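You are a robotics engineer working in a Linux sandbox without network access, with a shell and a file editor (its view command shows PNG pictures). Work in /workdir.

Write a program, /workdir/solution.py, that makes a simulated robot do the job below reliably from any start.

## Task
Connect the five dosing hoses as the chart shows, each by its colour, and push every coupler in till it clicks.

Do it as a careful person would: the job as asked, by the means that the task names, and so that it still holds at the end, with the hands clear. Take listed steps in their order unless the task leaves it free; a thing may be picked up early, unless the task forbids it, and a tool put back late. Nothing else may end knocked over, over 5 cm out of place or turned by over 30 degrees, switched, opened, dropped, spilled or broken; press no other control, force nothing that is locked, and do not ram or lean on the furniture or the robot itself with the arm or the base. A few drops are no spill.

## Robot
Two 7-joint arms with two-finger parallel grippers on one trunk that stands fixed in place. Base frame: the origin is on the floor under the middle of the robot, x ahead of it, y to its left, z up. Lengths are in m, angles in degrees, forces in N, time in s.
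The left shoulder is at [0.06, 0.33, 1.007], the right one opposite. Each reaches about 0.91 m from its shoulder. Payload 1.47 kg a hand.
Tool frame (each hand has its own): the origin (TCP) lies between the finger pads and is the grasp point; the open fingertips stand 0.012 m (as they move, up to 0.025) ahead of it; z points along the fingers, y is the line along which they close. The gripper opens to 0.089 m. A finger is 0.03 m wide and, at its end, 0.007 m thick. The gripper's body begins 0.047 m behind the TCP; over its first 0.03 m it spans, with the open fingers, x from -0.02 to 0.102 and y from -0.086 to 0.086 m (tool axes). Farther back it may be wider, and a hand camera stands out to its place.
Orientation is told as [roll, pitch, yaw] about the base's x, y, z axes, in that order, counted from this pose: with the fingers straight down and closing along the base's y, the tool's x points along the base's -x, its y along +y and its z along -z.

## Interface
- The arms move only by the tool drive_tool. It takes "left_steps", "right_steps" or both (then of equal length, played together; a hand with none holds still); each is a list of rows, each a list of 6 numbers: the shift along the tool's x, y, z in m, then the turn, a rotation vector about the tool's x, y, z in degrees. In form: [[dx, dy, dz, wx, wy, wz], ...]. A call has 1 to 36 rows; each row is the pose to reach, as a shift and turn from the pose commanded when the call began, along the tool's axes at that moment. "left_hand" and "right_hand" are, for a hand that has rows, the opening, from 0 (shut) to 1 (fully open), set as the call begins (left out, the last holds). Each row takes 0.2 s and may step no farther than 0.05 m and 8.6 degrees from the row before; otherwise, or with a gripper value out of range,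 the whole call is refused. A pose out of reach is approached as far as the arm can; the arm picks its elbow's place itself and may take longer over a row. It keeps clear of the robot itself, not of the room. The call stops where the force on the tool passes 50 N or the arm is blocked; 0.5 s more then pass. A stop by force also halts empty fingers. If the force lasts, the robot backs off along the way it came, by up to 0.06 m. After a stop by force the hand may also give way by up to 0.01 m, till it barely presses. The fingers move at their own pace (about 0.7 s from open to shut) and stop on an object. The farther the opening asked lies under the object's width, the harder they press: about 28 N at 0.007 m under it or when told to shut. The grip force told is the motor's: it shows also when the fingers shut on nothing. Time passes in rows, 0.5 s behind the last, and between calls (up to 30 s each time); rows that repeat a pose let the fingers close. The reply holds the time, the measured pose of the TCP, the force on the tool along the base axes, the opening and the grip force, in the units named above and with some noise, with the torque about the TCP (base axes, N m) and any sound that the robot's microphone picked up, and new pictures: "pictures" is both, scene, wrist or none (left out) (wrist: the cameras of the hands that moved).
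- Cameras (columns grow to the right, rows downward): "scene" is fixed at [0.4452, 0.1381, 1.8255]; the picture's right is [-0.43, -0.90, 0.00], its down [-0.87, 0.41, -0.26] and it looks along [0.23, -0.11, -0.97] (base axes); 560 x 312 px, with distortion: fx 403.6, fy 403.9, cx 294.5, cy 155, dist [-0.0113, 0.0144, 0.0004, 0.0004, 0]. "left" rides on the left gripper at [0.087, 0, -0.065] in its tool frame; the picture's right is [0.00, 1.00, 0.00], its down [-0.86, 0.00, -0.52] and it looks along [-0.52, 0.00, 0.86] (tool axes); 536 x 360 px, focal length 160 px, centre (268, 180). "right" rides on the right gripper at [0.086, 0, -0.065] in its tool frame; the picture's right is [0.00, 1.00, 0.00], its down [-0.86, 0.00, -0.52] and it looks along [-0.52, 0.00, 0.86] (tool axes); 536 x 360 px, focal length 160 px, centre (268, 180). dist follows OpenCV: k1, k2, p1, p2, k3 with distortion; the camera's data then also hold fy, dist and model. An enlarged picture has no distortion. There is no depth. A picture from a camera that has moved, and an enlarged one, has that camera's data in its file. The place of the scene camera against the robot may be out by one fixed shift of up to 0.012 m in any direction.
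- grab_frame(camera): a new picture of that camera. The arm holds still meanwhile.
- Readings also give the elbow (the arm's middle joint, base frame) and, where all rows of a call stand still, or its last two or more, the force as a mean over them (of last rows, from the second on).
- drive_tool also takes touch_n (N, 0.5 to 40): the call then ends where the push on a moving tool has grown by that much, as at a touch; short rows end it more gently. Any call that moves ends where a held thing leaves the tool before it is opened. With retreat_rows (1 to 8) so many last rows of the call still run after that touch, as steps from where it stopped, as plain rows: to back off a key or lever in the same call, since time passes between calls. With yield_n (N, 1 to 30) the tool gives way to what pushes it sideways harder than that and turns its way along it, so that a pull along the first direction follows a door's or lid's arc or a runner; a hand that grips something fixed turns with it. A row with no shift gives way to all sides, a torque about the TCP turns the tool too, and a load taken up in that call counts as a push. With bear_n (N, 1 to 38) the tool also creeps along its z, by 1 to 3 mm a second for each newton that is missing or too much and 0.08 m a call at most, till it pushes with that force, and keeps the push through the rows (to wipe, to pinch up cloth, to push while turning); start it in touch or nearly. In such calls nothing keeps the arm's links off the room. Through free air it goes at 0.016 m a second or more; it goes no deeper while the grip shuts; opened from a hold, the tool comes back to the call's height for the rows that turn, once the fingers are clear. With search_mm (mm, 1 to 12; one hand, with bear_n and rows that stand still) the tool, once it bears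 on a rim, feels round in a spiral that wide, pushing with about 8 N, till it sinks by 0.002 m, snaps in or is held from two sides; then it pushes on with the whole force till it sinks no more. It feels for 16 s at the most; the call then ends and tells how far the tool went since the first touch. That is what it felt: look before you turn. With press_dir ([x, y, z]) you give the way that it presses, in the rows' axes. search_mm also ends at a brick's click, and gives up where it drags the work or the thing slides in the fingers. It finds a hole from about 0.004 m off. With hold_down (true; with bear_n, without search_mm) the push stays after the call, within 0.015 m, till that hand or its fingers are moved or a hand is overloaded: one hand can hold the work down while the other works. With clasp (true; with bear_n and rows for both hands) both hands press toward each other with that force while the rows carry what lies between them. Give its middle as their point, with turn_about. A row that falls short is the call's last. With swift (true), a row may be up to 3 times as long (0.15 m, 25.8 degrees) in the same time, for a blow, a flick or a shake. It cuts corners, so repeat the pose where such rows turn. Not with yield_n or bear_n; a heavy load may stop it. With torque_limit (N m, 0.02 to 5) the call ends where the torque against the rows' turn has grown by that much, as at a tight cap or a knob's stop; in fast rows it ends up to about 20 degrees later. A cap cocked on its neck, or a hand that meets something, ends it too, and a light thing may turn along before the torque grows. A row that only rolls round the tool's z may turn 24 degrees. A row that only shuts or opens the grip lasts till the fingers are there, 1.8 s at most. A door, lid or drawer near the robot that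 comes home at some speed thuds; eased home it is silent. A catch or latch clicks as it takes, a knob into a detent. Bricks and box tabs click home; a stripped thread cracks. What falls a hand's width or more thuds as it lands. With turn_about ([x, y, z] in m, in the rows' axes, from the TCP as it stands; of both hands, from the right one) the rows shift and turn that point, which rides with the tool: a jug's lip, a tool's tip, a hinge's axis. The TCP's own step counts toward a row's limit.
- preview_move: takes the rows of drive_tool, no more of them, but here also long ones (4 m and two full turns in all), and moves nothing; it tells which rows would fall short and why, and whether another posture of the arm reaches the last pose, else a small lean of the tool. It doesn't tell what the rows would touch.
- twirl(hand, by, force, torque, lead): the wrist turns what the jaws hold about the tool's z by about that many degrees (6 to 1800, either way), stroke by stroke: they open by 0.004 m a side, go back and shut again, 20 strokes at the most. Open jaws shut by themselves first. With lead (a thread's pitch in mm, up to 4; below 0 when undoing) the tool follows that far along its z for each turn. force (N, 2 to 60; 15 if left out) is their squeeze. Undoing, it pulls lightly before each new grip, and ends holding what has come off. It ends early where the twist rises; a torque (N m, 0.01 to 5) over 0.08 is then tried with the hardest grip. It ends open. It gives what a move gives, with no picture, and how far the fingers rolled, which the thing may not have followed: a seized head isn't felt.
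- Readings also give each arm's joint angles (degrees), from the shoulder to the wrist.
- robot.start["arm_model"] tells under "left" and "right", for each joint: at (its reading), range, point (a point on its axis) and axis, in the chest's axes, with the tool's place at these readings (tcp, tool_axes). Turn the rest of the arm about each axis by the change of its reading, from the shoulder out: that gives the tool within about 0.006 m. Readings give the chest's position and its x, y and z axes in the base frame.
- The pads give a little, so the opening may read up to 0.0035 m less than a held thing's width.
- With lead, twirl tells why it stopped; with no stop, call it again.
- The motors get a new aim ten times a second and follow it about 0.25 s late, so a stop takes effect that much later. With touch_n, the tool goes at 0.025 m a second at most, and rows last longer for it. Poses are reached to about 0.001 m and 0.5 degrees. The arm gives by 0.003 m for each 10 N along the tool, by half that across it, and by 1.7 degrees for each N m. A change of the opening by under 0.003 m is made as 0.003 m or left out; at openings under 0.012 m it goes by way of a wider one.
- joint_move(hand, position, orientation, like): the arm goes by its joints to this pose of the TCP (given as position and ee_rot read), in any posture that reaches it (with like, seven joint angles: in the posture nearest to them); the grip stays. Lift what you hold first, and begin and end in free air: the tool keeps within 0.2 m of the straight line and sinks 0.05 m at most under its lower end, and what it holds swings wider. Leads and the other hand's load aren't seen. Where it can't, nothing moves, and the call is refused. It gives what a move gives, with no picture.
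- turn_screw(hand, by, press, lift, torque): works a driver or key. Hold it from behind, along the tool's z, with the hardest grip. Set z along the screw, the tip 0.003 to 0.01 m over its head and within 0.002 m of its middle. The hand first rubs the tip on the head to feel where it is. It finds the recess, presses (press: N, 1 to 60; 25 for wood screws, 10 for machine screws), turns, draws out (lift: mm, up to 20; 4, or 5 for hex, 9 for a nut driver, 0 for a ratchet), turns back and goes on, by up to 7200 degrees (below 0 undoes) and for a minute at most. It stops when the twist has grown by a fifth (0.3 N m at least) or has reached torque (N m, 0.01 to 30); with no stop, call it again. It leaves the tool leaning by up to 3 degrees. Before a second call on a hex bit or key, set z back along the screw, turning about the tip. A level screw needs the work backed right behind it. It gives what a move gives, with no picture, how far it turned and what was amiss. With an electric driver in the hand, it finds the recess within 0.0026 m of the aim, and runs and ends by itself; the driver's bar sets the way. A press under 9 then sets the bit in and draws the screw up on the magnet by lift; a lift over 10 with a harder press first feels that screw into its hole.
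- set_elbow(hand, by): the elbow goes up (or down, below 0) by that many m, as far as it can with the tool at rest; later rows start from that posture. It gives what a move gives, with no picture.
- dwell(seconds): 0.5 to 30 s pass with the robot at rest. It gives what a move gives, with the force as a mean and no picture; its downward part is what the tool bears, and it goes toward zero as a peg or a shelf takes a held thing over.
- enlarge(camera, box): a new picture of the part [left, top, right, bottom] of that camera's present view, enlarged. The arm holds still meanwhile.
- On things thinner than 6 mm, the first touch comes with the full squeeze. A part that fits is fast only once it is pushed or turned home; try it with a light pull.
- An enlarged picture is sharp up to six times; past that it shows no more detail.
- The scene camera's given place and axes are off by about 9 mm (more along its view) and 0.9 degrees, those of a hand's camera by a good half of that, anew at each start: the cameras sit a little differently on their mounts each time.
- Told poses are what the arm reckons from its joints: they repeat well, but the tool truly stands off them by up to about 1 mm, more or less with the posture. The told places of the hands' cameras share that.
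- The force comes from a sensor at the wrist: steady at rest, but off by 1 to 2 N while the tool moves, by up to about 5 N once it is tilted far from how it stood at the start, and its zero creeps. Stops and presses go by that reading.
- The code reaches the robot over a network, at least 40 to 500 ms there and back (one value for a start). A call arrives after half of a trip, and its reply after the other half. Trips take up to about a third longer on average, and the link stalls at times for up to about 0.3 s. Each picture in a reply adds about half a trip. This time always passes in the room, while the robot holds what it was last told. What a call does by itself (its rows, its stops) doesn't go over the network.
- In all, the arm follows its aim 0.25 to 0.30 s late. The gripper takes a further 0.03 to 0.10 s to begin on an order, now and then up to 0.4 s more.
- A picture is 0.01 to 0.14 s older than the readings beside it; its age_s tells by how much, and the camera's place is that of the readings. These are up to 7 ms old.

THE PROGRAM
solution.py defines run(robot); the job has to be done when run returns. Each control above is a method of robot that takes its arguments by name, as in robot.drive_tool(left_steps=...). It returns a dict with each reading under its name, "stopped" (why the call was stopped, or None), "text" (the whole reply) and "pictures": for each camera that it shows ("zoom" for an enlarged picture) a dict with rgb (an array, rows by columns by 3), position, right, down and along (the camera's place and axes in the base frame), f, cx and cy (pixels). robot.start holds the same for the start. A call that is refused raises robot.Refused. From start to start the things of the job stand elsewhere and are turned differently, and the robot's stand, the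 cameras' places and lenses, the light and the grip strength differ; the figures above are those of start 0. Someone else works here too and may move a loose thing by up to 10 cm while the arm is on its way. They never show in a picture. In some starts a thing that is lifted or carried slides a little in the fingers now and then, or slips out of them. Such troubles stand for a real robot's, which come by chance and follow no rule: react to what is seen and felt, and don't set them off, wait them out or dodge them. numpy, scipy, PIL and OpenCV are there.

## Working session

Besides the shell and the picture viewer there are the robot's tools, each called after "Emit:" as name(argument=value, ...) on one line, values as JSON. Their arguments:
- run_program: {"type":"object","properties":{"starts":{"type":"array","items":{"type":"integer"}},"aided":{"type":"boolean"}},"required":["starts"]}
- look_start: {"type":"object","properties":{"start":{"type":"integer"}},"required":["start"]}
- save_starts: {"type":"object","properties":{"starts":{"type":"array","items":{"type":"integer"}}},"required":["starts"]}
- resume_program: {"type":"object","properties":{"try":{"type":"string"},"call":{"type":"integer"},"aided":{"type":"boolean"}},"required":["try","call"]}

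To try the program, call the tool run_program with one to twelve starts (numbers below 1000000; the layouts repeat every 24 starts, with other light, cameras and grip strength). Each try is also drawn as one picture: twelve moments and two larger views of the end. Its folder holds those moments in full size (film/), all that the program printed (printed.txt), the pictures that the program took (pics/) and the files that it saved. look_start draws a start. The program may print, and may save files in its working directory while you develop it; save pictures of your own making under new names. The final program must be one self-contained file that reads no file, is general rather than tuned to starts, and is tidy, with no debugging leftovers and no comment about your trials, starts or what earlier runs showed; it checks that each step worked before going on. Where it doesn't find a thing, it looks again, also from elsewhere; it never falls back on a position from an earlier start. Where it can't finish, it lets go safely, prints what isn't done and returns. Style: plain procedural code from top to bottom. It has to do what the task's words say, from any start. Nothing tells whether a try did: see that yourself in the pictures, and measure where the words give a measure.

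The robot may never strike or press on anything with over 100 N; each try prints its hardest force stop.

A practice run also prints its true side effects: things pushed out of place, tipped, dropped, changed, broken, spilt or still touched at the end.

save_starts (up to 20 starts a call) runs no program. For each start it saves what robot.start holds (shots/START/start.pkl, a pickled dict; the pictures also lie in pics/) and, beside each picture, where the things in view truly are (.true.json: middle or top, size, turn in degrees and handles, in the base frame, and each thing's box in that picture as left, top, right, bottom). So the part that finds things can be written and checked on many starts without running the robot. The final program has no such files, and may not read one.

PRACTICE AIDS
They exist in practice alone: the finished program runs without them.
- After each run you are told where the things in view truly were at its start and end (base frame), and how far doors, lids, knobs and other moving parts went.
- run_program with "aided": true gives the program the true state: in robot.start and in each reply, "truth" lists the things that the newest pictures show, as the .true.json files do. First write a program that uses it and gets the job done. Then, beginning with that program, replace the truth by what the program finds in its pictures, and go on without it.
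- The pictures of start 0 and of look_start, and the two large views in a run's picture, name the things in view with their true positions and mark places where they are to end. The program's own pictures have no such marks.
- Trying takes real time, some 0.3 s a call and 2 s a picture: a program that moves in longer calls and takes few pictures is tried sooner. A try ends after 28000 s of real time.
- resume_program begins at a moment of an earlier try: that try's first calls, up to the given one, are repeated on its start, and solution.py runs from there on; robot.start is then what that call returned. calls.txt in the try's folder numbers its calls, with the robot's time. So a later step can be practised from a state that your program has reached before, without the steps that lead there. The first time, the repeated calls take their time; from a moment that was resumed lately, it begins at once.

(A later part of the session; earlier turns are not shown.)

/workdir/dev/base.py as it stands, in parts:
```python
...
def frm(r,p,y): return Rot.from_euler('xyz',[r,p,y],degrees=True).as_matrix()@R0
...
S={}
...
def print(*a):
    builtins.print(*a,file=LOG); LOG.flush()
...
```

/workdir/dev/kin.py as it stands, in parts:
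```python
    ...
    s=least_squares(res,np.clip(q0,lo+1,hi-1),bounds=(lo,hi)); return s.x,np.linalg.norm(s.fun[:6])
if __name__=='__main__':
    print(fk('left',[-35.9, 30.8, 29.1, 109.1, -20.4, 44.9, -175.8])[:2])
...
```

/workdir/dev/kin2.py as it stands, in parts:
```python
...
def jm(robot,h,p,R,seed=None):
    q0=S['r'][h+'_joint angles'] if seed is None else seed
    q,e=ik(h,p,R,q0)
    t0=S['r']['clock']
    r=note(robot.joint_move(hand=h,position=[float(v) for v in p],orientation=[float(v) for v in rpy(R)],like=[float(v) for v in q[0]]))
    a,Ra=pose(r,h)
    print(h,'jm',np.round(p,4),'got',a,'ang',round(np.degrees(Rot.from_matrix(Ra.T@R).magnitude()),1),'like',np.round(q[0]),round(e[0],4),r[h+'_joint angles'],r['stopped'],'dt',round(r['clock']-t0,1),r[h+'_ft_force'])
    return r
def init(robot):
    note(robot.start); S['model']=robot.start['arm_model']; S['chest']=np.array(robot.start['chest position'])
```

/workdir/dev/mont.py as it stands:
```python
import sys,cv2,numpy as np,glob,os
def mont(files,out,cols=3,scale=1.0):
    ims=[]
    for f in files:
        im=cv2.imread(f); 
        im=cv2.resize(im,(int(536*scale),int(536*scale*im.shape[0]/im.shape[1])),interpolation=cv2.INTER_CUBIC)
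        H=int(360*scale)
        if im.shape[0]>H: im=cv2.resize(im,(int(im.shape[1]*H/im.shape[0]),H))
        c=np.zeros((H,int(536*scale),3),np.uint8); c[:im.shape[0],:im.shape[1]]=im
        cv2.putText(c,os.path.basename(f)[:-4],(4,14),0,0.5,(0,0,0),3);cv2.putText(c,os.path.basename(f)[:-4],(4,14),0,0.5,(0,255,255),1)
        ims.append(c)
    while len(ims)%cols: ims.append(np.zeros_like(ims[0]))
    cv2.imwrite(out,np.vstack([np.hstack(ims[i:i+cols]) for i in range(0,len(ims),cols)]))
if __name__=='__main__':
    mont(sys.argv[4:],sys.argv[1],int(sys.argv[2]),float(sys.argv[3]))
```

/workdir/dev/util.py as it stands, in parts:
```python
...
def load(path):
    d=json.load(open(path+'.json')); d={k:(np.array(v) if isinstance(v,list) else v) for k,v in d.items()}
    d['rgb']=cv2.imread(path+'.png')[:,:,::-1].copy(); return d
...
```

```bash
cd /workdir; R=$(ls -d runs/* | tail -1); cat $R/log.txt | sed 's/joints allow a turn about the tool.s z of//; s/the commanded pose now lies on the row.s line, as far along as the tool got//g' | cut -c1-330;  python3 dev/mont.py v/m.png 5 0.72 $(ls $R/pics/*.png | grep -v 000_ )
```

```text
right jm [ 0.5957 -0.4031  0.8942] got [ 0.596  -0.4026  0.8946] ang 0.3 like [ -3.  17.  -1. 109. -12.  54. -90.] 0.0 [-3.1, 17.0, -1.3, 108.2, -11.6, 54.4, -89.8] None dt 2.4 [0.1, 0.5, 0.4]
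right go [ 0.5957 -0.4031  0.7792] got [ 0.5958 -0.4035  0.7787] ang 0.2 None F [0.2, 0.5, 0.2] gap 0.0275 [-3.0, 28.2, -2.1, 113.0, -14.6, 38.3, -85.8] t 4.3
right go [ 0.5957 -0.4031  0.7622] got [ 0.5962 -0.4033  0.767 ] ang 0.2 stopped in row 5 (right hand): the force on the tool changed by as much as was asked;  F [0.2, 0.2, 0.5] gap 0.0275 [-3.0, 29.6, -2.2, 113.0, -14.9, 37.0, -85.4] t 6.6
   | ["right : [310.0, -110.0]", "stopped in row 5 (right hand): the force on the tool changed by as much as was asked; "] 0.0 0.0 [-0.05, -0.02, 0.0] [0.0, 0.03, 0.01]
   | ["right : [310.0, -110.0]"] 0.1 27.3 [-0.03, -0.01, 0.0] [0.0, 0.07, 0.0]
closed 0.0185 depth 0.007040108737296991 [-0.1, -0.1, 0.5]
right go [ 0.5961 -0.4034  0.8472] got [ 0.5961 -0.4034  0.8476] ang 0.3 None F [0.3, 0.1, 0.0] gap 0.0185 [-3.7, 20.7, -0.9, 111.3, -13.2, 47.3, -88.0] t 10.7
   inhand [-0.004  -0.0005  0.0206] 90 0.0185
right jm [ 0.6494 -0.2152  0.8726] got [ 0.6596 -0.2705  0.7868] ang 52.1 like [ 19.  46.   1. 129.  20. -75.  -2.] 0.0 [-31.2, 36.9, 31.8, 123.9, -20.0, -5.8, -16.3] stopped (right hand): the force on the tool passed its limit at 53 N (the readings are from after the stop); the commanded pose is now the measured one dt 3.4 [-2.
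   truth [{'centre': [0.652, -0.11, 0.783], 'corners': [[0.709, -0.231, 0.811], [0.558, 0.045, 0.751], [0.558, 0.045, 0.751], [0.682, -0.262, 0.784]], 'top_z': 0.816}, {'centre': [0.545, 0.064, 0.75], 'tilt': 87}, {'centre': [0.667, -0.269, 0.767], 'tilt': 45}]
right go [ 0.7094 -0.2152  0.8526] got [ 0.674  -0.2508  0.8104] ang 28.2 stopped in row 5 (right hand): the force on the tool passed its limit at 50 N (the readings are from after the stop); the commanded pose is now the measured one F [0.0, -1.9, 0.6] gap 0.0176 [-9.8, 39.3, 16.4, 129.1, -2.7, -41.6, -14.3] t 16.9
   truth [{'centre': [0.695, -0.109, 0.826], 'corners': [[0.725, -0.224, 0.86], [0.606, 0.026, 0.76], [0.606, 0.026, 0.76], [0.696, -0.246, 0.817]], 'top_z': 0.871}, {'centre': [0.59, 0.04, 0.752], 'tilt': 69}, {'centre': [0.686, -0.249, 0.797], 'tilt': 27}]
   inhand [-0.0042  0.0007  0.0176] 27 0.0176
right go [ 0.7124 -0.214   0.8281] got [ 0.7129 -0.2128  0.8283] ang 0.3 None F [2.1, -1.0, -0.4] gap 0.0161 [4.2, 59.7, 15.7, 110.5, 14.8, -73.1, -16.0] t 20.7
right go [ 0.7124 -0.214   0.8021] got [ 0.7129 -0.2134  0.8187] ang 0.2 stopped in row 9 (right hand): the force on the tool changed by as much as was asked;  F [2.4, -1.5, 0.7] gap 0.0161 [4.3, 61.0, 15.4, 109.7, 14.4, -73.1, -15.6] t 23.4
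   | ["right : [270.0, -290.0]", 'stops so far: 2, the hardest at 53 N', "stopped in row 9 (right hand): the force on the tool changed by as much as was asked; "] 0.1 28.0 [0.0, 0.0, 0.0] [0.08, 0.08, 0.2]
   truth [{'centre': [0.713, -0.091, 0.844], 'corners': [[0.753, -0.199, 0.884], [0.614, 0.027, 0.764], [0.614, 0.027, 0.764], [0.734, -0.214, 0.834]], 'top_z': 0.897}, {'centre': [0.597, 0.038, 0.754], 'tilt': 64}, {'centre': [0.728, -0.214, 0.812], 'tilt': 17}]
   | ["right : [270.0, -280.0]", 'the right tool went since the first touch: [-0.0004, -0.0075, -0.0002]', 'stops so far: 2, the hardest at 53 N'] 0.0 28.1 [-0.01, 0.0, 0.0] [0.09, -0.1, 0.18]
   truth [{'centre': [0.711, -0.096, 0.843], 'corners': [[0.749, -0.21, 0.879], [0.615, 0.025, 0.762], [0.615, 0.025, 0.762], [0.734, -0.222, 0.834]], 'top_z': 0.896}, {'centre': [0.598, 0.037, 0.753], 'tilt': 67}, {'centre': [0.727, -0.221, 0.812], 'tilt': 16}]
   inhand [-0.0037  0.      0.0154] 16 0.0161
[0.7124, -0.221, 0.8181] [5.5, -0.7, 7.3] 41.4
right go [ 0.7124 -0.221   0.8221] got [ 0.7101 -0.2211  0.8185] ang 0.6 None F [3.2, -1.0, 3.5] gap 0.0161 [4.4, 60.9, 14.1, 110.6, 13.6, -73.9, -14.3] t 44.8
   | ["right : [270.0, -280.0]", 'stops so far: 2, the hardest at 53 N'] 0.1 28.1 [-0.05, 0.03, 0.0] [0.07, -0.01, 0.16]
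   truth [{'centre': [0.71, -0.096, 0.843], 'corners': [[0.747, -0.21, 0.879], [0.615, 0.025, 0.762], [0.615, 0.025, 0.762], [0.732, -0.222, 0.834]], 'top_z': 0.896}, {'centre': [0.598, 0.037, 0.753], 'tilt': 67}, {'centre': [0.725, -0.221, 0.812], 'tilt': 16}]
   | ["right : [270.0, -280.0]", 'stops so far: 2, the hardest at 53 N'] 0.0 1.0 [-0.03, 0.02, 0.0] [0.08, 0.08, 0.16]
right go [ 0.6113 -0.2211  0.8359] got [ 0.6112 -0.2211  0.8341] ang 0.6 None F [2.1, -1.2, 0.3] gap 0.0308 [4.5, 52.7, 16.2, 132.2, 16.3, -86.6, -11.7] t 49.4
   truth [{'centre': [0.654, -0.047, 0.75], 'corners': [[0.649, -0.228, 0.749], [0.587, 0.123, 0.749], [0.587, 0.123, 0.749], [0.649, -0.228, 0.749]], 'top_z': 0.756}, {'centre': [0.573, 0.142, 0.748], 'tilt': 88}, {'centre': [0.643, -0.25, 0.748], 'tilt': 88}]
right jm [ 0.6416 -0.4031  0.8942] got [ 0.6844 -0.2055  0.8063] ang 82.3 like [ -2.  26.  -2.  95. -11.  60. -84.] 0.0 [3.0, 41.8, 12.0, 124.7, 9.0, -43.0, -33.4] stopped (right hand): the force on the tool passed its limit at 65 N (the readings are from after the stop); the commanded pose is now the measured one dt 3.0 [-8.0, 
right go [ 0.6416 -0.4031  0.7792] got [ 0.6429 -0.4026  0.7753] ang 0.7 None F [-0.3, 0.2, 0.3] gap 0.0279 [-20.7, 38.3, 19.2, 98.4, -28.9, 48.3, -71.5] t 55.9
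right go [ 0.6416 -0.4031  0.7622] got [ 0.6421 -0.4023  0.767 ] ang 0.2 stopped in row 4 (right hand): the force on the tool changed by as much as was asked;  F [0.0, 0.1, 0.5] gap 0.0279 [-19.9, 39.0, 18.5, 98.5, -29.8, 47.7, -70.5] t 57.8
   | ["right : [290.0, -120.0]", 'stops so far: 3, the hardest at 65 N', "stopped in row 4 (right hand): the force on the tool changed by as much as was asked; "] 0.0 0.0 [-0.07, 0.02, 0.0] [-0.07, -0.01, 0.02]
   | ["right : [290.0, -120.0]", 'stops so far: 3, the hardest at 65 N'] 0.1 28.0 [-0.05, 0.0, 0.0] [-0.05, -0.03, 0.02]
closed 0.0185 depth 0.006940108737297002 [0.0, 0.7, 1.0]
right go [ 0.6421 -0.4021  0.8473] got [ 0.6418 -0.4021  0.8473] ang 0.2 None F [-0.1, 0.2, -0.1] gap 0.0185 [-21.3, 31.2, 21.1, 97.0, -25.3, 56.4, -74.5] t 62.0
   inhand [-0.0084 -0.      0.0211] 90 0.0185
right jm [ 0.6497 -0.4083  0.9019] got [ 0.6498 -0.4083  0.9017] ang 0.1 like [-13.  39.  -0. 134. -14. -73.   2.] 0.0 [7.9, 42.6, -24.2, 133.1, -12.9, -76.6, 17.5] None dt 5.0 [2.3, -1.1, -0.3]
   truth [{'centre': [0.724, -0.354, 0.901], 'corners': [[0.765, -0.308, 0.806], [0.765, -0.308, 0.806], [0.669, -0.409, 0.913], [0.669, -0.409, 0.913]], 'top_z': 0.953}, {'centre': [0.77, -0.305, 0.783], 'tilt': 15}, {'centre': [0.669, -0.409, 0.89], 'tilt': 1}]
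right go [ 0.7097 -0.4083  0.8819] got [ 0.709  -0.4083  0.8817] ang 0.1 None F [1.7, -1.2, -0.4] gap 0.0185 [6.1, 50.1, -21.6, 119.2, -11.2, -70.3, 18.9] t 69.6
   truth [{'centre': [0.773, -0.345, 0.882], 'corners': [[0.804, -0.287, 0.789], [0.804, -0.287, 0.789], [0.729, -0.409, 0.893], [0.729, -0.409, 0.893]], 'top_z': 0.933}, {'centre': [0.808, -0.281, 0.767], 'tilt': 17}, {'centre': [0.728, -0.409, 0.87], 'tilt': 1}]
   inhand [-0.0083  0.0007  0.0207] 1 0.0185
right go [ 0.71   -0.4076  0.8577] got [ 0.7106 -0.4075  0.8579] ang 0.4 None F [1.9, -1.3, -0.2] gap 0.0185 [5.2, 54.3, -20.7, 116.7, -10.6, -71.9, 18.6] t 72.9
right go [ 0.71   -0.4076  0.8317] got [ 0.7102 -0.4071  0.8486] ang 0.1 stopped in row 8 (right hand): the force on the tool changed by as much as was asked;  F [1.8, -1.3, 0.6] gap 0.0185 [5.1, 55.9, -20.1, 115.9, -9.3, -72.6, 18.2] t 75.6
   | ["right : [290.0, -280.0]", 'stops so far: 3, the hardest at 65 N', "stopped in row 8 (right hand): the force on the tool changed by as much as was asked; "] 0.0 28.2 [-0.03, -0.02, 0.0] [0.08, 0.09, 0.18]
   truth [{'centre': [0.778, -0.339, 0.865], 'corners': [[0.818, -0.268, 0.786], [0.818, -0.268, 0.786], [0.73, -0.408, 0.86], [0.73, -0.408, 0.86]], 'top_z': 0.905}, {'centre': [0.823, -0.26, 0.765], 'tilt': 26}, {'centre': [0.73, -0.408, 0.837], 'tilt': 1}]
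   | ["right : [260.0, -260.0]", 'the right tool went since the first touch: [-0.0001, -0.0072, -0.0208]', 'heard: snap', 'stops so far: 3, the hardest at 65 N', 'stopped in row 3 (right hand): it sank and bears again, or is held from two sides; the commanded pose is now the measured one'] 0.0 28.2 [-0.01, -0.01, 0.0] [0.08, 0.0
   truth [{'centre': [0.776, -0.343, 0.855], 'corners': [[0.82, -0.266, 0.783], [0.82, -0.266, 0.783], [0.73, -0.415, 0.846], [0.73, -0.415, 0.846]], 'top_z': 0.892}, {'centre': [0.826, -0.255, 0.764], 'tilt': 33}, {'centre': [0.73, -0.415, 0.823], 'tilt': 0}]
   inhand [-0.005   0.0002  0.0201] 0 0.0185
[0.7099, -0.4147, 0.8278] [0.0, -0.5, 2.5] 91.4
right go [ 0.7099 -0.4147  0.8318] got [ 0.7099 -0.4147  0.8279] ang 0.1 stopped in row 5 (right hand): the force on the tool changed by as much as was asked;  F [1.1, -0.7, -2.5] gap 0.0185 [1.5, 67.9, -16.5, 105.6, -4.2, -84.3, 15.7] t 95.0
   | ["right : [260.0, -260.0]", 'stops so far: 3, the hardest at 65 N', "stopped in row 5 (right hand): the force on the tool changed by as much as was asked; "] 0.0 28.0 [-0.04, -0.01, 0.0] [0.05, 0.07, 0.2]
   truth [{'centre': [0.777, -0.343, 0.855], 'corners': [[0.82, -0.266, 0.783], [0.82, -0.266, 0.783], [0.73, -0.415, 0.846], [0.73, -0.415, 0.846]], 'top_z': 0.892}, {'centre': [0.826, -0.255, 0.764], 'tilt': 33}, {'centre': [0.73, -0.415, 0.823], 'tilt': 0}]
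   | ["right : [260.0, -260.0]", 'stops so far: 3, the hardest at 65 N'] 0.0 0.1 [-0.03, -0.01, 0.0] [0.06, 0.01, 0.23]
right go [ 0.6114 -0.4147  0.8452] got [ 0.6121 -0.4151  0.8453] ang 0.2 None F [1.8, -1.5, 0.4] gap 0.0308 [3.8, 51.7, -20.6, 134.5, -11.6, -87.1, 15.3] t 99.3
   truth [{'centre': [0.777, -0.343, 0.855], 'corners': [[0.82, -0.266, 0.783], [0.82, -0.266, 0.783], [0.73, -0.415, 0.846], [0.73, -0.415, 0.846]], 'top_z': 0.892}, {'centre': [0.826, -0.255, 0.764], 'tilt': 33}, {'centre': [0.73, -0.415, 0.823], 'tilt': 0}]
right jm [ 0.5  -0.3   0.95] got [ 0.4994 -0.3004  0.9498] ang 0.2 like [  4. -17.   0. 144.  -3.  33.   6.] 0.0 [2.8, -16.9, 1.5, 144.4, -2.0, 32.4, 5.8] None dt 4.1 [0.4, -0.8, 0.4]
```

View /workdir/v/m.png

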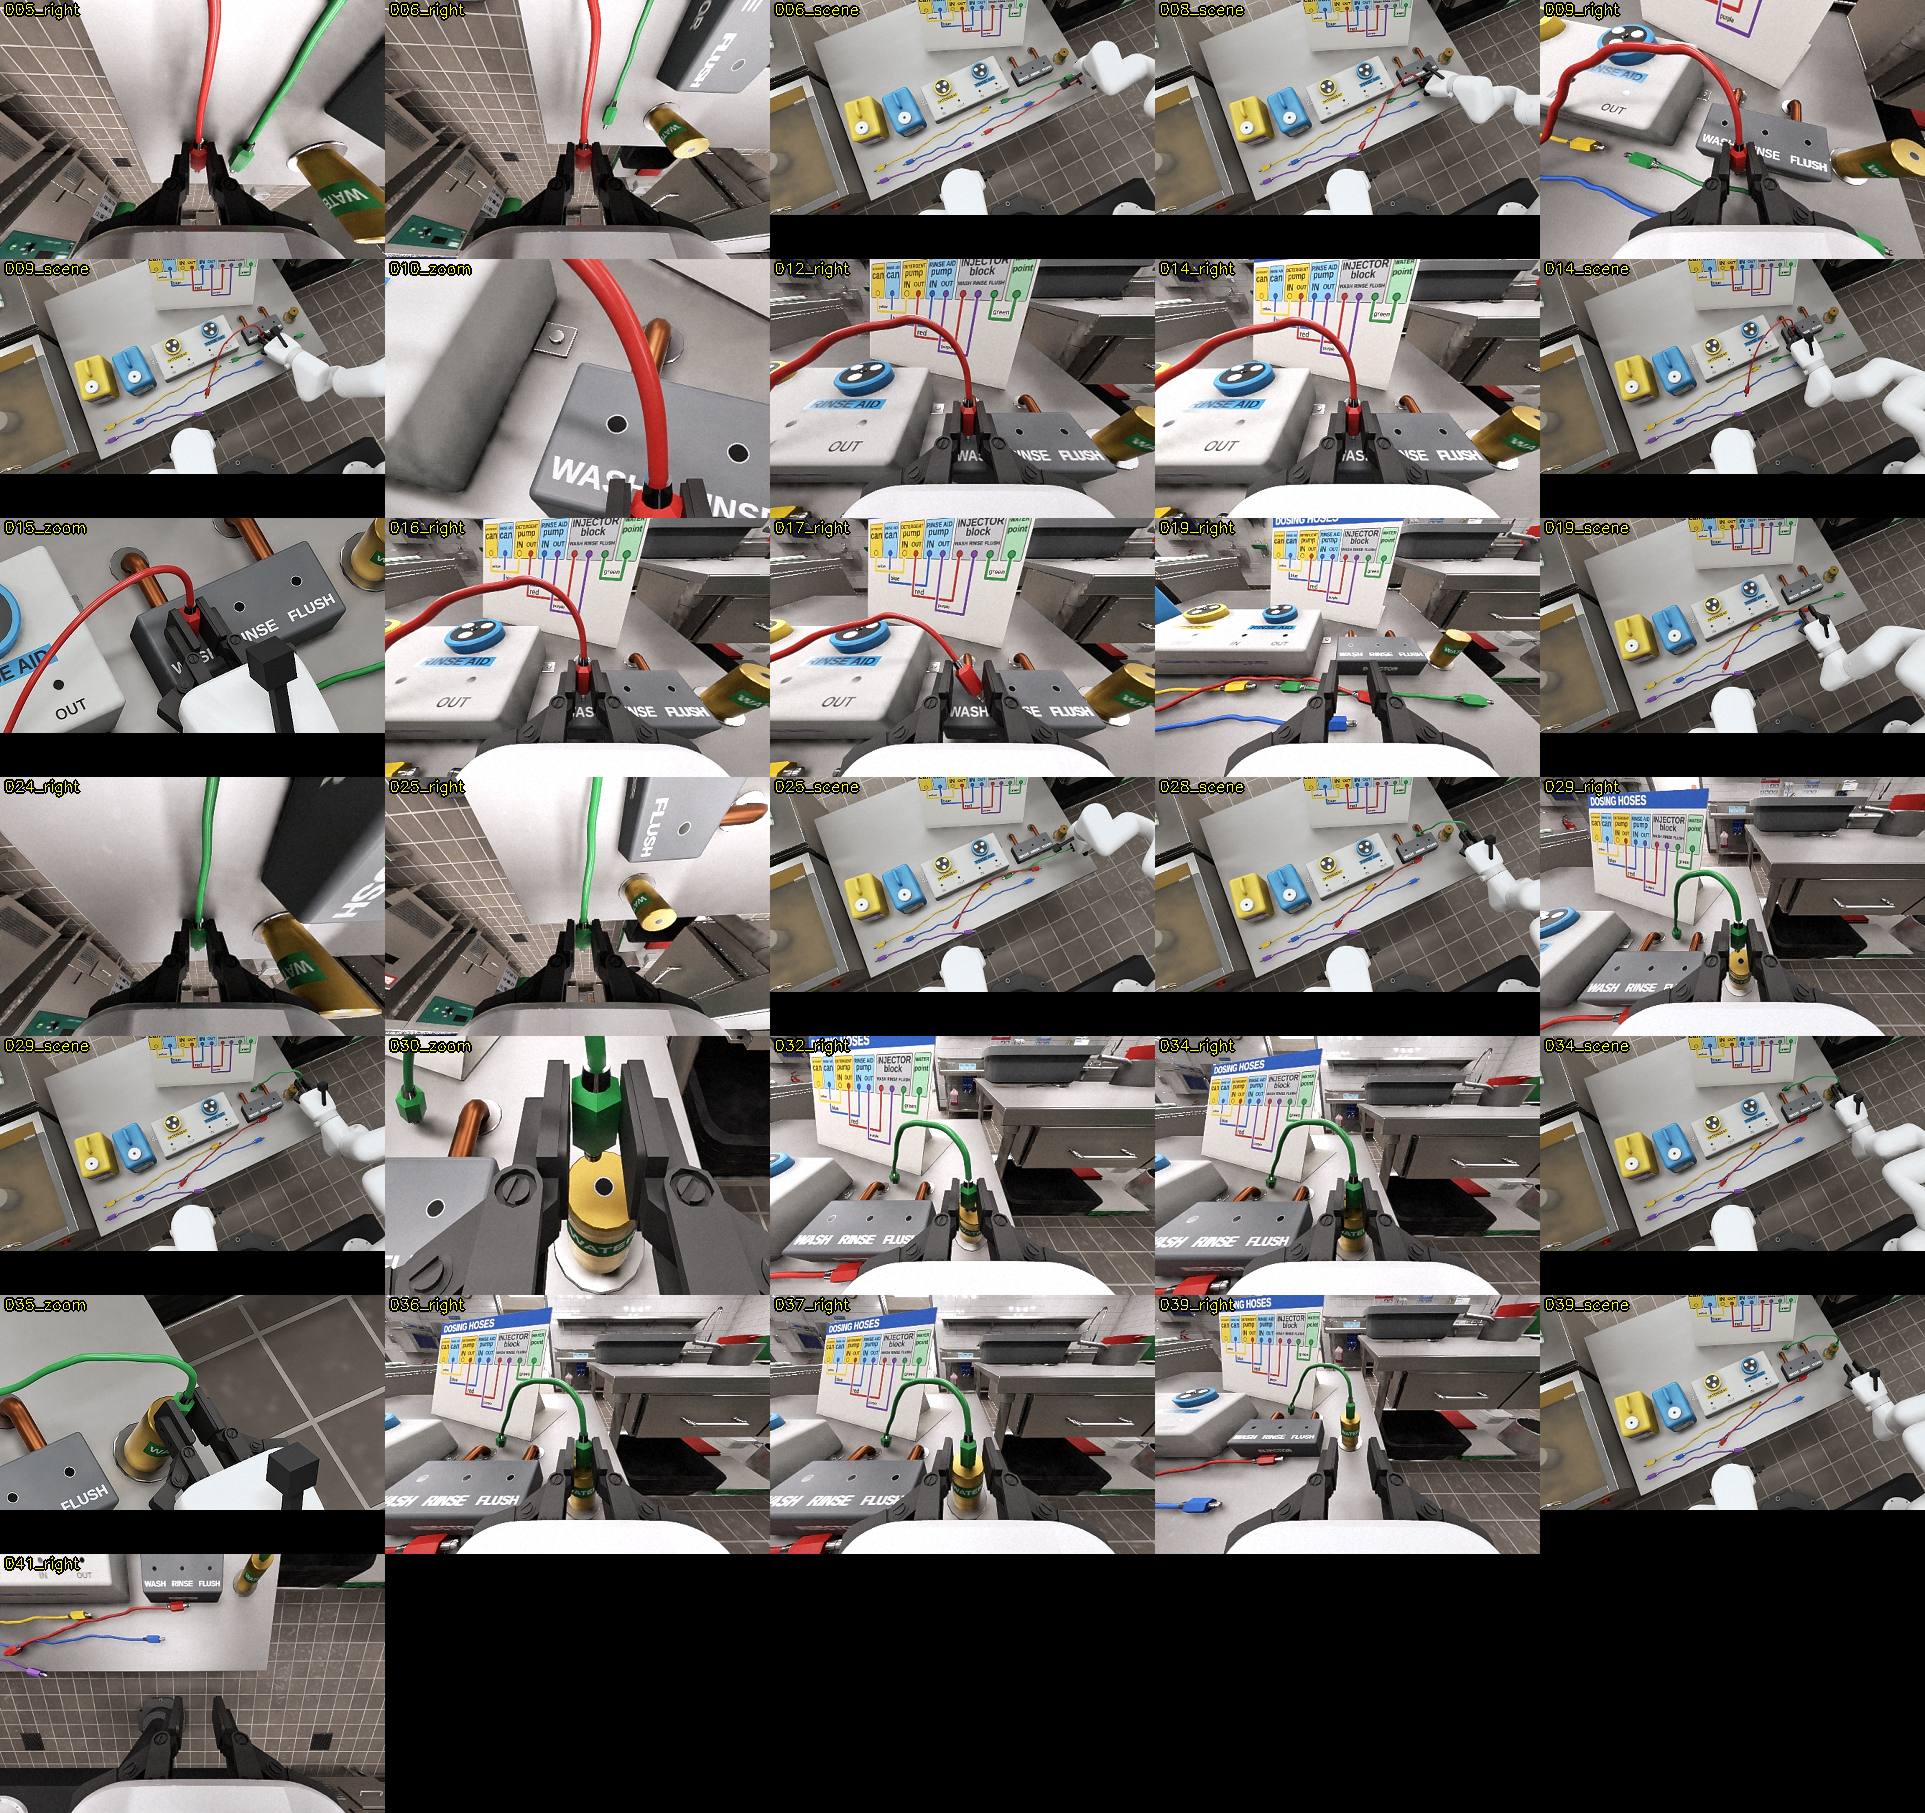

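```bash
cd /workdir; cat > dev/e5.py <<'EOF'
def snap(robot,h):
    r=robot.grab_frame(camera=h); p=r['pictures'][h]
    S.setdefault('views',[]).append((h,p,{k:v for k,v in S['r'].items() if k.startswith(h)}))
def run(robot):
    init(robot)
    for h,s in (('right',-1),('left',1)):
        if h=='right': jm(robot,'left',[0.40,0.33,1.1],frm(0,0,30))
        c=0.0 if h=='left' else 0.04
        jm(robot,h,[0.62,s*(0.20+c),1.03],frm(0,0,s*15)); snap(robot,h)
        jm(robot,h,[0.62,s*(0.14+c),1.0],frm(0,0,s*90)); snap(robot,h)
        jm(robot,h,[0.66,s*(0.30+c),1.0],frm(0,30,180)); snap(robot,h)
        jm(robot,h,[0.62,s*(0.28+c),1.0],frm(0,0,s*265)); snap(robot,h)
        jm(robot,h,[0.60,s*(0.2+c),1.0],frm(0,30,180))
        jm(robot,h,[0.62,s*(0.12+c),0.97],frm(0,65,s*170)); snap(robot,h)
        robot.enlarge(camera=h,box=[134,0,402,180])
        jm(robot,h,[0.45,s*0.36,1.05],frm(0,30,180))
    pickle.dump(S['views'],open('views.pkl','wb'))
EOF
cat dev/base.py dev/kin2.py dev/e5.py > solution.py; python3 -c "
import json
print(set(t['centre'][2] for i in range(24) for t in json.load(open(f'shots/{i}/pics/000_scene.true.json'))['things']))"
```

```text
{0.744, 0.748, 0.823, 0.753}
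```

Emit:
run_program(starts=[0,9,15,23])

```text
start 0: the program ran to its end; ended at 53 s after 27 calls; force stops 0; side effects: none; picture: runs/008_start0/film.png
truly, at the start (base frame, m): blue dosing hose middle [0.605, 0.061, 0.744]; blue coupler middle [0.601, 0.324, 0.748], turned -29.0 degrees; blue coupler middle [0.609, -0.202, 0.748], turned -26.0 degrees; green dosing hose middle [0.652, -0.264, 0.744]; green coupler middle [0.662, -0.116, 0.748], turned -31.0 degrees; green coupler middle [0.641, -0.411, 0.748], turned -16.0 degrees; red dosing hose middle [0.587, -0.198, 0.744]; red coupler middle [0.578, 0.015, 0.748], turned 6.0 degrees; red coupler middle [0.596, -0.411, 0.748], turned 2.0 degrees; yellow dosing hose middle [0.644, 0.201, 0.744]; yellow coupler middle [0.627, 0.433, 0.748], turned 17.0 degrees; yellow coupler middle [0.662, -0.031, 0.748], turned 34.0 degrees; purple dosing hose middle [0.571, 0.265, 0.744]; purple coupler middle [0.578, 0.438, 0.748], turned -19.0 degrees; purple coupler middle [0.565, 0.092, 0.748], turned -18.0 degrees; rinse aid jerrycan middle [0.769, 0.259, 0.823], turned -88.0 degrees
truly, at the end (base frame, m): blue dosing hose middle [0.605, 0.061, 0.744]; blue coupler middle [0.601, 0.324, 0.748], turned -29.0 degrees; blue coupler middle [0.609, -0.202, 0.748], turned -26.0 degrees; green dosing hose middle [0.652, -0.264, 0.744]; green coupler middle [0.662, -0.116, 0.748], turned -31.0 degrees; green coupler middle [0.641, -0.411, 0.748], turned -16.0 degrees; red dosing hose middle [0.587, -0.198, 0.744]; red coupler middle [0.578, 0.015, 0.748], turned 6.0 degrees; red coupler middle [0.596, -0.411, 0.748], turned 2.0 degrees; yellow dosing hose middle [0.644, 0.201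, 0.744]; yellow coupler middle [0.627, 0.433, 0.748], turned 17.0 degrees; yellow coupler middle [0.662, -0.031, 0.748], turned 34.0 degrees; purple dosing hose middle [0.571, 0.265, 0.744]; purple coupler middle [0.578, 0.438, 0.748], turned -19.0 degrees; purple coupler middle [0.565, 0.092, 0.748], turned -18.0 degrees; cutlery polisher stop button middle [0.564, 0.62, 0.77], slid to -0.0 (shut 0.0, open 0.004)
truly, parts that move: cutlery polisher stop button slides from 0 (shut) to 4 (open) mm: -0 at the start, -0 to -0 on the way, -0 at the end

start 9: the program ran to its end; ended at 43 s after 27 calls; force stops 0; side effects: none; picture: runs/008_start9/film.png
truly, at the start (base frame, m): blue dosing hose middle [0.618, 0.107, 0.744]; blue coupler middle [0.614, 0.37, 0.748], turned 1.0 degrees; blue coupler middle [0.62, -0.156, 0.748], turned -25.0 degrees; green dosing hose middle [0.662, -0.19, 0.744]; green coupler middle [0.659, -0.042, 0.748], turned -26.0 degrees; green coupler middle [0.663, -0.338, 0.748], turned -11.0 degrees; red dosing hose middle [0.599, -0.093, 0.744]; red coupler middle [0.574, 0.119, 0.748], turned 10.0 degrees; red coupler middle [0.624, -0.304, 0.748], turned 7.0 degrees; yellow dosing hose middle [0.629, 0.309, 0.744]; yellow coupler middle [0.629, 0.542, 0.748], turned 7.0 degrees; yellow coupler middle [0.631, 0.076, 0.748], turned 26.0 degrees; purple dosing hose middle [0.574, 0.392, 0.744]; purple coupler middle [0.583, 0.564, 0.748], turned -20.0 degrees; purple coupler middle [0.565, 0.219, 0.748], turned -19.0 degrees
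truly, at the end (base frame, m): blue dosing hose middle [0.618, 0.107, 0.744]; blue coupler middle [0.614, 0.37, 0.748], turned 1.0 degrees; blue coupler middle [0.62, -0.156, 0.748], turned -25.0 degrees; green dosing hose middle [0.662, -0.19, 0.744]; green coupler middle [0.659, -0.042, 0.748], turned -26.0 degrees; green coupler middle [0.663, -0.338, 0.748], turned -11.0 degrees; red dosing hose middle [0.599, -0.093, 0.744]; red coupler middle [0.574, 0.119, 0.748], turned 10.0 degrees; red coupler middle [0.624, -0.304, 0.748], turned 7.0 degrees; yellow dosing hose middle [0.629, 0.309, 0.744]; yellow coupler middle [0.629, 0.542, 0.748], turned 7.0 degrees; yellow coupler middle [0.631, 0.076, 0.748], turned 26.0 degrees; purple dosing hose middle [0.574, 0.392, 0.744]; purple coupler middle [0.583, 0.564, 0.748], turned -20.0 degrees; purple coupler middle [0.565, 0.219, 0.748], turned -19.0 degrees; rinse aid jerrycan middle [0.775, 0.365, 0.823], turned -90.0 degrees

start 15: the program ran to its end; ended at 43 s after 27 calls; force stops 0; side effects: none; picture: runs/008_start15/film.png
truly, at the start (base frame, m): blue dosing hose middle [0.613, -0.104, 0.744]; blue coupler middle [0.617, 0.16, 0.748], turned -30.0 degrees; blue coupler middle [0.608, -0.366, 0.748], turned -28.0 degrees; green dosing hose middle [0.661, -0.396, 0.744]; green coupler middle [0.645, -0.249, 0.748], turned -21.0 degrees; green coupler middle [0.676, -0.543, 0.748], turned -6.0 degrees; red dosing hose middle [0.589, -0.318, 0.744]; red coupler middle [0.588, -0.105, 0.748], turned 3.0 degrees; red coupler middle [0.59, -0.531, 0.748], turned 0.0 degrees; yellow dosing hose middle [0.644, 0.108, 0.744]; yellow coupler middle [0.642, 0.341, 0.748], turned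 14.0 degrees; yellow coupler middle [0.646, -0.125, 0.748], turned 30.0 degrees; purple dosing hose middle [0.582, 0.185, 0.744]; purple coupler middle [0.601, 0.357, 0.748], turned -23.0 degrees; purple coupler middle [0.563, 0.013, 0.748], turned -22.0 degrees; rinse aid jerrycan middle [0.75, 0.157, 0.823], turned -85.0 degrees
truly, at the end (base frame, m): blue dosing hose middle [0.613, -0.104, 0.744]; blue coupler middle [0.617, 0.16, 0.748], turned -30.0 degrees; blue coupler middle [0.608, -0.366, 0.748], turned -28.0 degrees; green dosing hose middle [0.661, -0.396, 0.744]; green coupler middle [0.645, -0.249, 0.748], turned -21.0 degrees; green coupler middle [0.676, -0.543, 0.748], turned -6.0 degrees; red dosing hose middle [0.589, -0.318, 0.744]; red coupler middle [0.588, -0.105, 0.748], turned 3.0 degrees; red coupler middle [0.59, -0.531, 0.748], turned 0.0 degrees; yellow dosing hose middle [0.644, 0.108, 0.744]; yellow coupler middle [0.642, 0.341, 0.748], turned 14.0 degrees; yellow coupler middle [0.646, -0.125, 0.748], turned 30.0 degrees; purple dosing hose middle [0.582, 0.185, 0.744]; purple coupler middle [0.563, 0.013, 0.748], turned -22.0 degrees; detergent jerrycan middle [0.761, 0.299, 0.823], turned -93.0 degrees; rinse aid jerrycan middle [0.75, 0.157, 0.823], turned -85.0 degrees
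truly, parts that move: cutlery polisher stop button slides from 0 (shut) to 4 (open) mm: -0 at the start, -0 to -0 on the way, -0 at the end

start 23: the program ran to its end; ended at 38 s after 27 calls; force stops 0; side effects: none; picture: runs/008_start23/film.png
truly, at the start (base frame, m): blue dosing hose middle [0.672, -0.019, 0.744]; blue coupler middle [0.662, 0.244, 0.748], turned -28.0 degrees; blue coupler middle [0.68, -0.282, 0.748], turned -25.0 degrees; green dosing hose middle [0.662, -0.298, 0.744]; green coupler middle [0.645, -0.151, 0.748], turned -21.0 degrees; green coupler middle [0.677, -0.445, 0.748], turned -6.0 degrees; red dosing hose middle [0.57, -0.252, 0.744]; red coupler middle [0.564, -0.039, 0.748], turned 5.0 degrees; red coupler middle [0.575, -0.465, 0.748], turned 1.0 degrees; yellow dosing hose middle [0.631, 0.18, 0.744]; yellow coupler middle [0.615, 0.413, 0.748], turned 17.0 degrees; yellow coupler middle [0.648, -0.052, 0.748], turned 33.0 degrees; purple dosing hose middle [0.564, 0.221, 0.744]; purple coupler middle [0.567, 0.394, 0.748], turned -18.0 degrees; purple coupler middle [0.56, 0.048, 0.748], turned -17.0 degrees; rinse aid jerrycan middle [0.807, 0.201, 0.823], turned -81.0 degrees
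truly, at the end (base frame, m): blue dosing hose middle [0.672, -0.019, 0.744]; blue coupler middle [0.662, 0.244, 0.748], turned -28.0 degrees; blue coupler middle [0.68, -0.282, 0.748], turned -25.0 degrees; green dosing hose middle [0.662, -0.298, 0.744]; green coupler middle [0.645, -0.151, 0.748], turned -21.0 degrees; green coupler middle [0.677, -0.445, 0.748], turned -6.0 degrees; red dosing hose middle [0.57, -0.252, 0.744]; red coupler middle [0.564, -0.039, 0.748], turned 5.0 degrees; red coupler middle [0.575, -0.465, 0.748], turned 1.0 degrees; yellow dosing hose middle [0.631, 0.18, 0.744]; yellow coupler middle [0.615, 0.413, 0.748], turned 17.0 degrees; yellow coupler middle [0.648, -0.052, 0.748], turned 33.0 degrees; purple dosing hose middle [0.564, 0.221, 0.744]; purple coupler middle [0.567, 0.394, 0.748], turned -18.0 degrees; purple coupler middle [0.56, 0.048, 0.748], turned -17.0 degrees; cutlery polisher stop button middle [0.564, 0.57, 0.77], slid to -0.0 (shut 0.0, open 0.004)
truly, parts that move: cutlery polisher stop button slides from 0 (shut) to 4 (open) mm: -0 at the start, -0 to -0 on the way, -0 at the end
```

```bash
cd /workdir; ls -la --time-style=full-iso runs/*/log.txt | tail -4; R=$(ls -d runs/* | tail -1); cat $R/log.txt | cut -c1-230;  python3 dev/mont.py v/m.png 3 1 $(ls $R/pics/*.png | grep -v 000_ )
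```

```text
-rw-r--r-- 1 agent agent  2751 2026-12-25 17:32:25.510247030 +0000 runs/008_start0/log.txt
-rw-r--r-- 1 agent agent  2753 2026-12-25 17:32:20.288447239 +0000 runs/008_start15/log.txt
-rw-r--r-- 1 agent agent  2752 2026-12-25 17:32:11.524386926 +0000 runs/008_start23/log.txt
-rw-r--r-- 1 agent agent  2756 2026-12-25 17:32:20.097909088 +0000 runs/008_start9/log.txt
left jm [0.4  0.33 1.1 ] got [0.4    0.33   1.0999] ang 0.2 like [   0.  -26.    0.  120.   -0.   86. -150.] 0.0 [-0.3, -26.2, 0.3, 120.1, 0.1, 86.2, -150.0] None dt 2.5 [0.0, 0.1, -0.4]
right jm [ 0.62 -0.24  1.03] got [ 0.62   -0.2403  1.0299] ang 0.2 like [   9.   18.   -0.   84.   -0.   78. -156.] 0.0 [7.9, 18.1, 1.4, 83.5, -0.2, 78.6, -155.8] None dt 1.6 [-0.3, -0.1, -0.1]
right jm [ 0.62 -0.18  1.  ] got [ 0.6197 -0.1801  0.9995] ang 0.2 like [ 15.  21.  -0.  85.  -0.  75. -75.] 0.0 [15.6, 20.9, -0.8, 84.4, 0.4, 74.9, -75.3] None dt 3.0 [0.0, -0.2, -0.5]
right jm [ 0.66 -0.34  1.  ] got [ 0.66   -0.3401  1.    ] ang 0.3 like [ -1.   5.   0. 117.   1.  28.  -2.] 0.0 [-0.3, 5.6, -0.8, 116.7, 1.7, 27.9, -2.5] None dt 2.8 [0.0, 0.3, -0.9]
right jm [ 0.62 -0.32  1.  ] got [ 0.6197 -0.32    0.9997] ang 0.2 like [ 1. 17. -0. 90. -0. 73. 86.] 0.0 [3.7, 16.5, -3.1, 90.7, 0.8, 72.8, 85.6] None dt 3.2 [0.0, -0.3, -0.6]
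right jm [ 0.6  -0.24  1.  ] got [ 0.5998 -0.2399  0.9999] ang 0.2 like [ 10.  -4.   1. 128. -11.  27.  19.] 0.0 [6.5, -3.9, 3.9, 127.5, -11.1, 27.3, 18.8] None dt 2.7 [-0.1, 0.2, -0.7]
right jm [ 0.62 -0.16  0.97] got [ 0.6197 -0.1596  0.9702] ang 0.3 like [ 26.  13.  -2. 141.  20. -40.  -9.] 0.0 [25.9, 12.9, -2.0, 141.3, 19.1, -40.0, -8.4] None dt 2.4 [0.0, 0.3, -1.8]
right jm [ 0.45 -0.36  1.05] got [ 0.4497 -0.3601  1.0497] ang 0.3 like [ -4. -40.  -1. 149.   3.  41.  -7.] 0.0 [-4.5, -39.8, -0.8, 149.2, 3.1, 40.5, -6.9] None dt 3.5 [-0.4, 0.1, -0.7]
left jm [0.62 0.2  1.03] got [0.6206 0.1993 1.0304] ang 0.4 like [  13.   20.   -0.   81.   -0.   79. -152.] 0.0 [12.3, 20.0, 0.9, 80.5, -0.2, 79.7, -151.6] None dt 1.9 [-0.1, -0.2, 0.0]
left jm [0.62 0.14 1.  ] got [0.62   0.1397 0.9993] ang 0.2 like [ 19.  23.  -0.  81.  -0.  76. -71.] 0.0 [18.9, 23.5, -0.3, 80.6, 0.2, 76.0, -71.5] None dt 3.0 [0.0, 0.1, -0.4]
left jm [0.66 0.3  1.  ] got [0.6594 0.3002 0.9998] ang 0.2 like [  3.   6.  -0. 117.  -3.  28.   6.] 0.0 [7.3, 5.5, -4.2, 117.0, -2.6, 27.3, 5.1] None dt 2.9 [0.0, -0.2, -0.1]
left jm [0.62 0.28 1.  ] got [0.62   0.2796 1.0001] ang 0.1 like [ 5. 17. -0. 90. -0. 73. 90.] 0.0 [6.0, 17.1, -1.1, 89.7, 0.4, 73.2, 90.0] None dt 3.0 [0.1, -0.3, 0.0]
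left jm [0.6 0.2 1. ] got [0.6    0.2    1.0007] ang 0.1 like [ 15.  -2.   0. 125. -16.  29.  27.] 0.0 [8.9, -2.2, 6.1, 125.2, -14.7, 28.7, 26.0] None dt 2.7 [0.1, 0.0, 0.0]
left jm [0.62 0.12 0.97] got [0.6197 0.1199 0.9693] ang 0.1 like [  16.    6.    5.  123. -145.   17.  150.] 0.0 [8.9, 6.5, 11.8, 123.4, -144.7, 17.9, 149.4] None dt 3.5 [0.3, -0.1, 0.0]
left jm [0.45 0.36 1.05] got [0.4499 0.3601 1.0497] ang 0.3 like [-116.  -62.   54.  126. -105.  -90.  107.] 0.0004 [-106.2, -50.9, 54.5, 124.9, -113.4, -77.6, 112.7] None dt 4.2 [0.2, -0.2, 0.0]
```

View /workdir/v/m.png

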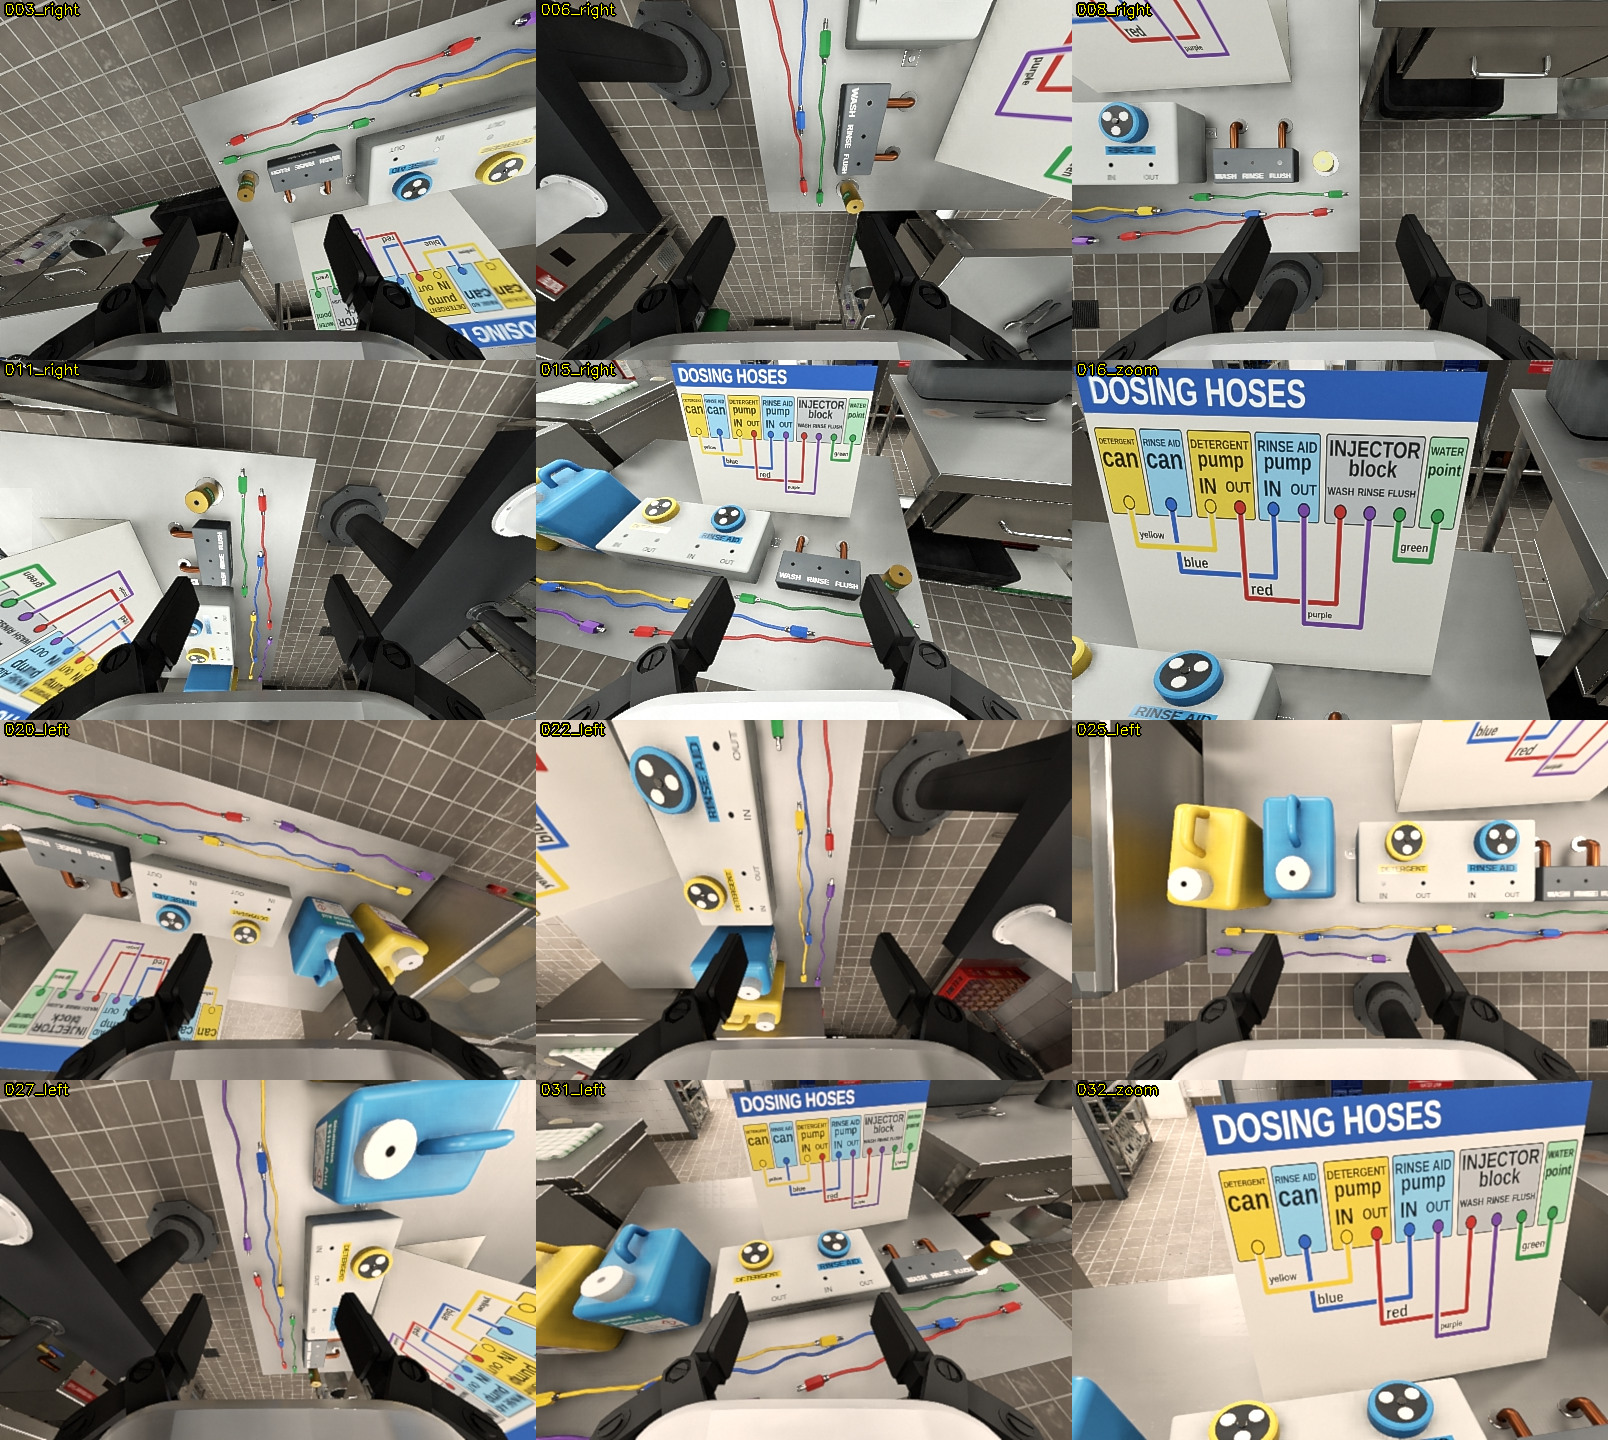

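```bash
cd /workdir; cat > dev/t1.py <<'EOF'
import pickle,numpy as np,cv2,sys
from scipy import ndimage
from scipy.optimize import least_squares
from scipy.spatial.transform import Rotation as Rot
np.set_printoptions(precision=4,suppress=True,linewidth=200)
def project(pic,P):
    d=(np.asarray(P,float)-pic['position']); z=np.maximum(d@pic['along'],1e-3)
    return np.stack([pic['cx']-0.5+pic['f']*(d@pic['right'])/z,pic['cy']-0.5+pic['f']*(d@pic['down'])/z],-1)
def plan_view(pic,z,x0,x1,y0,y1,res=0.001):
    X,Y=np.meshgrid(np.arange(x0,x1,res),np.arange(y0,y1,res),indexing='ij')
    uv=project(pic,np.stack([X,Y,np.full_like(X,z)],-1)).astype(np.float32)
    return cv2.remap(pic['rgb'],uv[...,0],uv[...,1],cv2.INTER_CUBIC),X,Y
def holes(pic,z,box,res=0.001):
    im,X,Y=plan_view(pic,z,*box,res)
    g=im.astype(np.float32).max(2)
    k=0.001/res
    core=cv2.GaussianBlur(g,(0,0),1.4*k); soft=cv2.GaussianBlur(g,(0,0),0.8*k)
    ring=np.stack([np.roll(soft,(int(round(6.5*k*np.cos(t))),int(round(6.5*k*np.sin(t)))),(0,1)) for t in np.arange(12)*np.pi/6])
    lo,mid=ring.min(0),np.median(ring,0)
    score=(lo-core)/(mid+25)-0.3*(ring.max(0)-lo)/(mid+25)
    peak=(score==ndimage.maximum_filter(score,int(9*k)))&(score>0.10)
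    out=[]
    r=int(round(6*k))
    for i,j in zip(*np.nonzero(peak)):
        if min(i,j)<8*k or i>=g.shape[0]-8*k or j>=g.shape[1]-8*k: continue
        w=np.clip(0.7*lo[i,j]+0.3*core[i,j]-g[i-r:i+r+1,j-r:j+r+1],0,None)
        ii,jj=np.mgrid[-r:r+1,-r:r+1]; w*=(ii**2+jj**2<=r*r)
        if w.sum()<=0: continue
        out.append([X[i,j]+res*(w*ii).sum()/w.sum(),Y[i,j]+res*(w*jj).sum()/w.sum(),z,score[i,j]])
    return np.array(out).reshape(-1,4),im
if __name__=='__main__':
  V=pickle.load(open(f'runs/008_start{sys.argv[1]}/views.pkl','rb'))
  rows=[]
  for h,p,r in V:
    ims=[]
    for z in (0.815,0.785):
        c,im=holes(p,z,(0.66,0.80,-0.6,0.35))
        im=im[:,:,::-1].copy()
        for x,y,_,s in c:
            cv2.circle(im,(int((y+0.6)*1000),int((x-0.66)*1000)),9,(0,0,255),1); cv2.putText(im,'%d'%(s*100),(int((y+0.6)*1000)+8,int((x-0.66)*1000)-8),0,0.4,(255,0,255))
        ims.append(im)
    rows.append(np.hstack(ims))
  cv2.imwrite('v/m.png',np.vstack(rows))
EOF
python3 dev/t1.py 15
```

```text
(no output)
```

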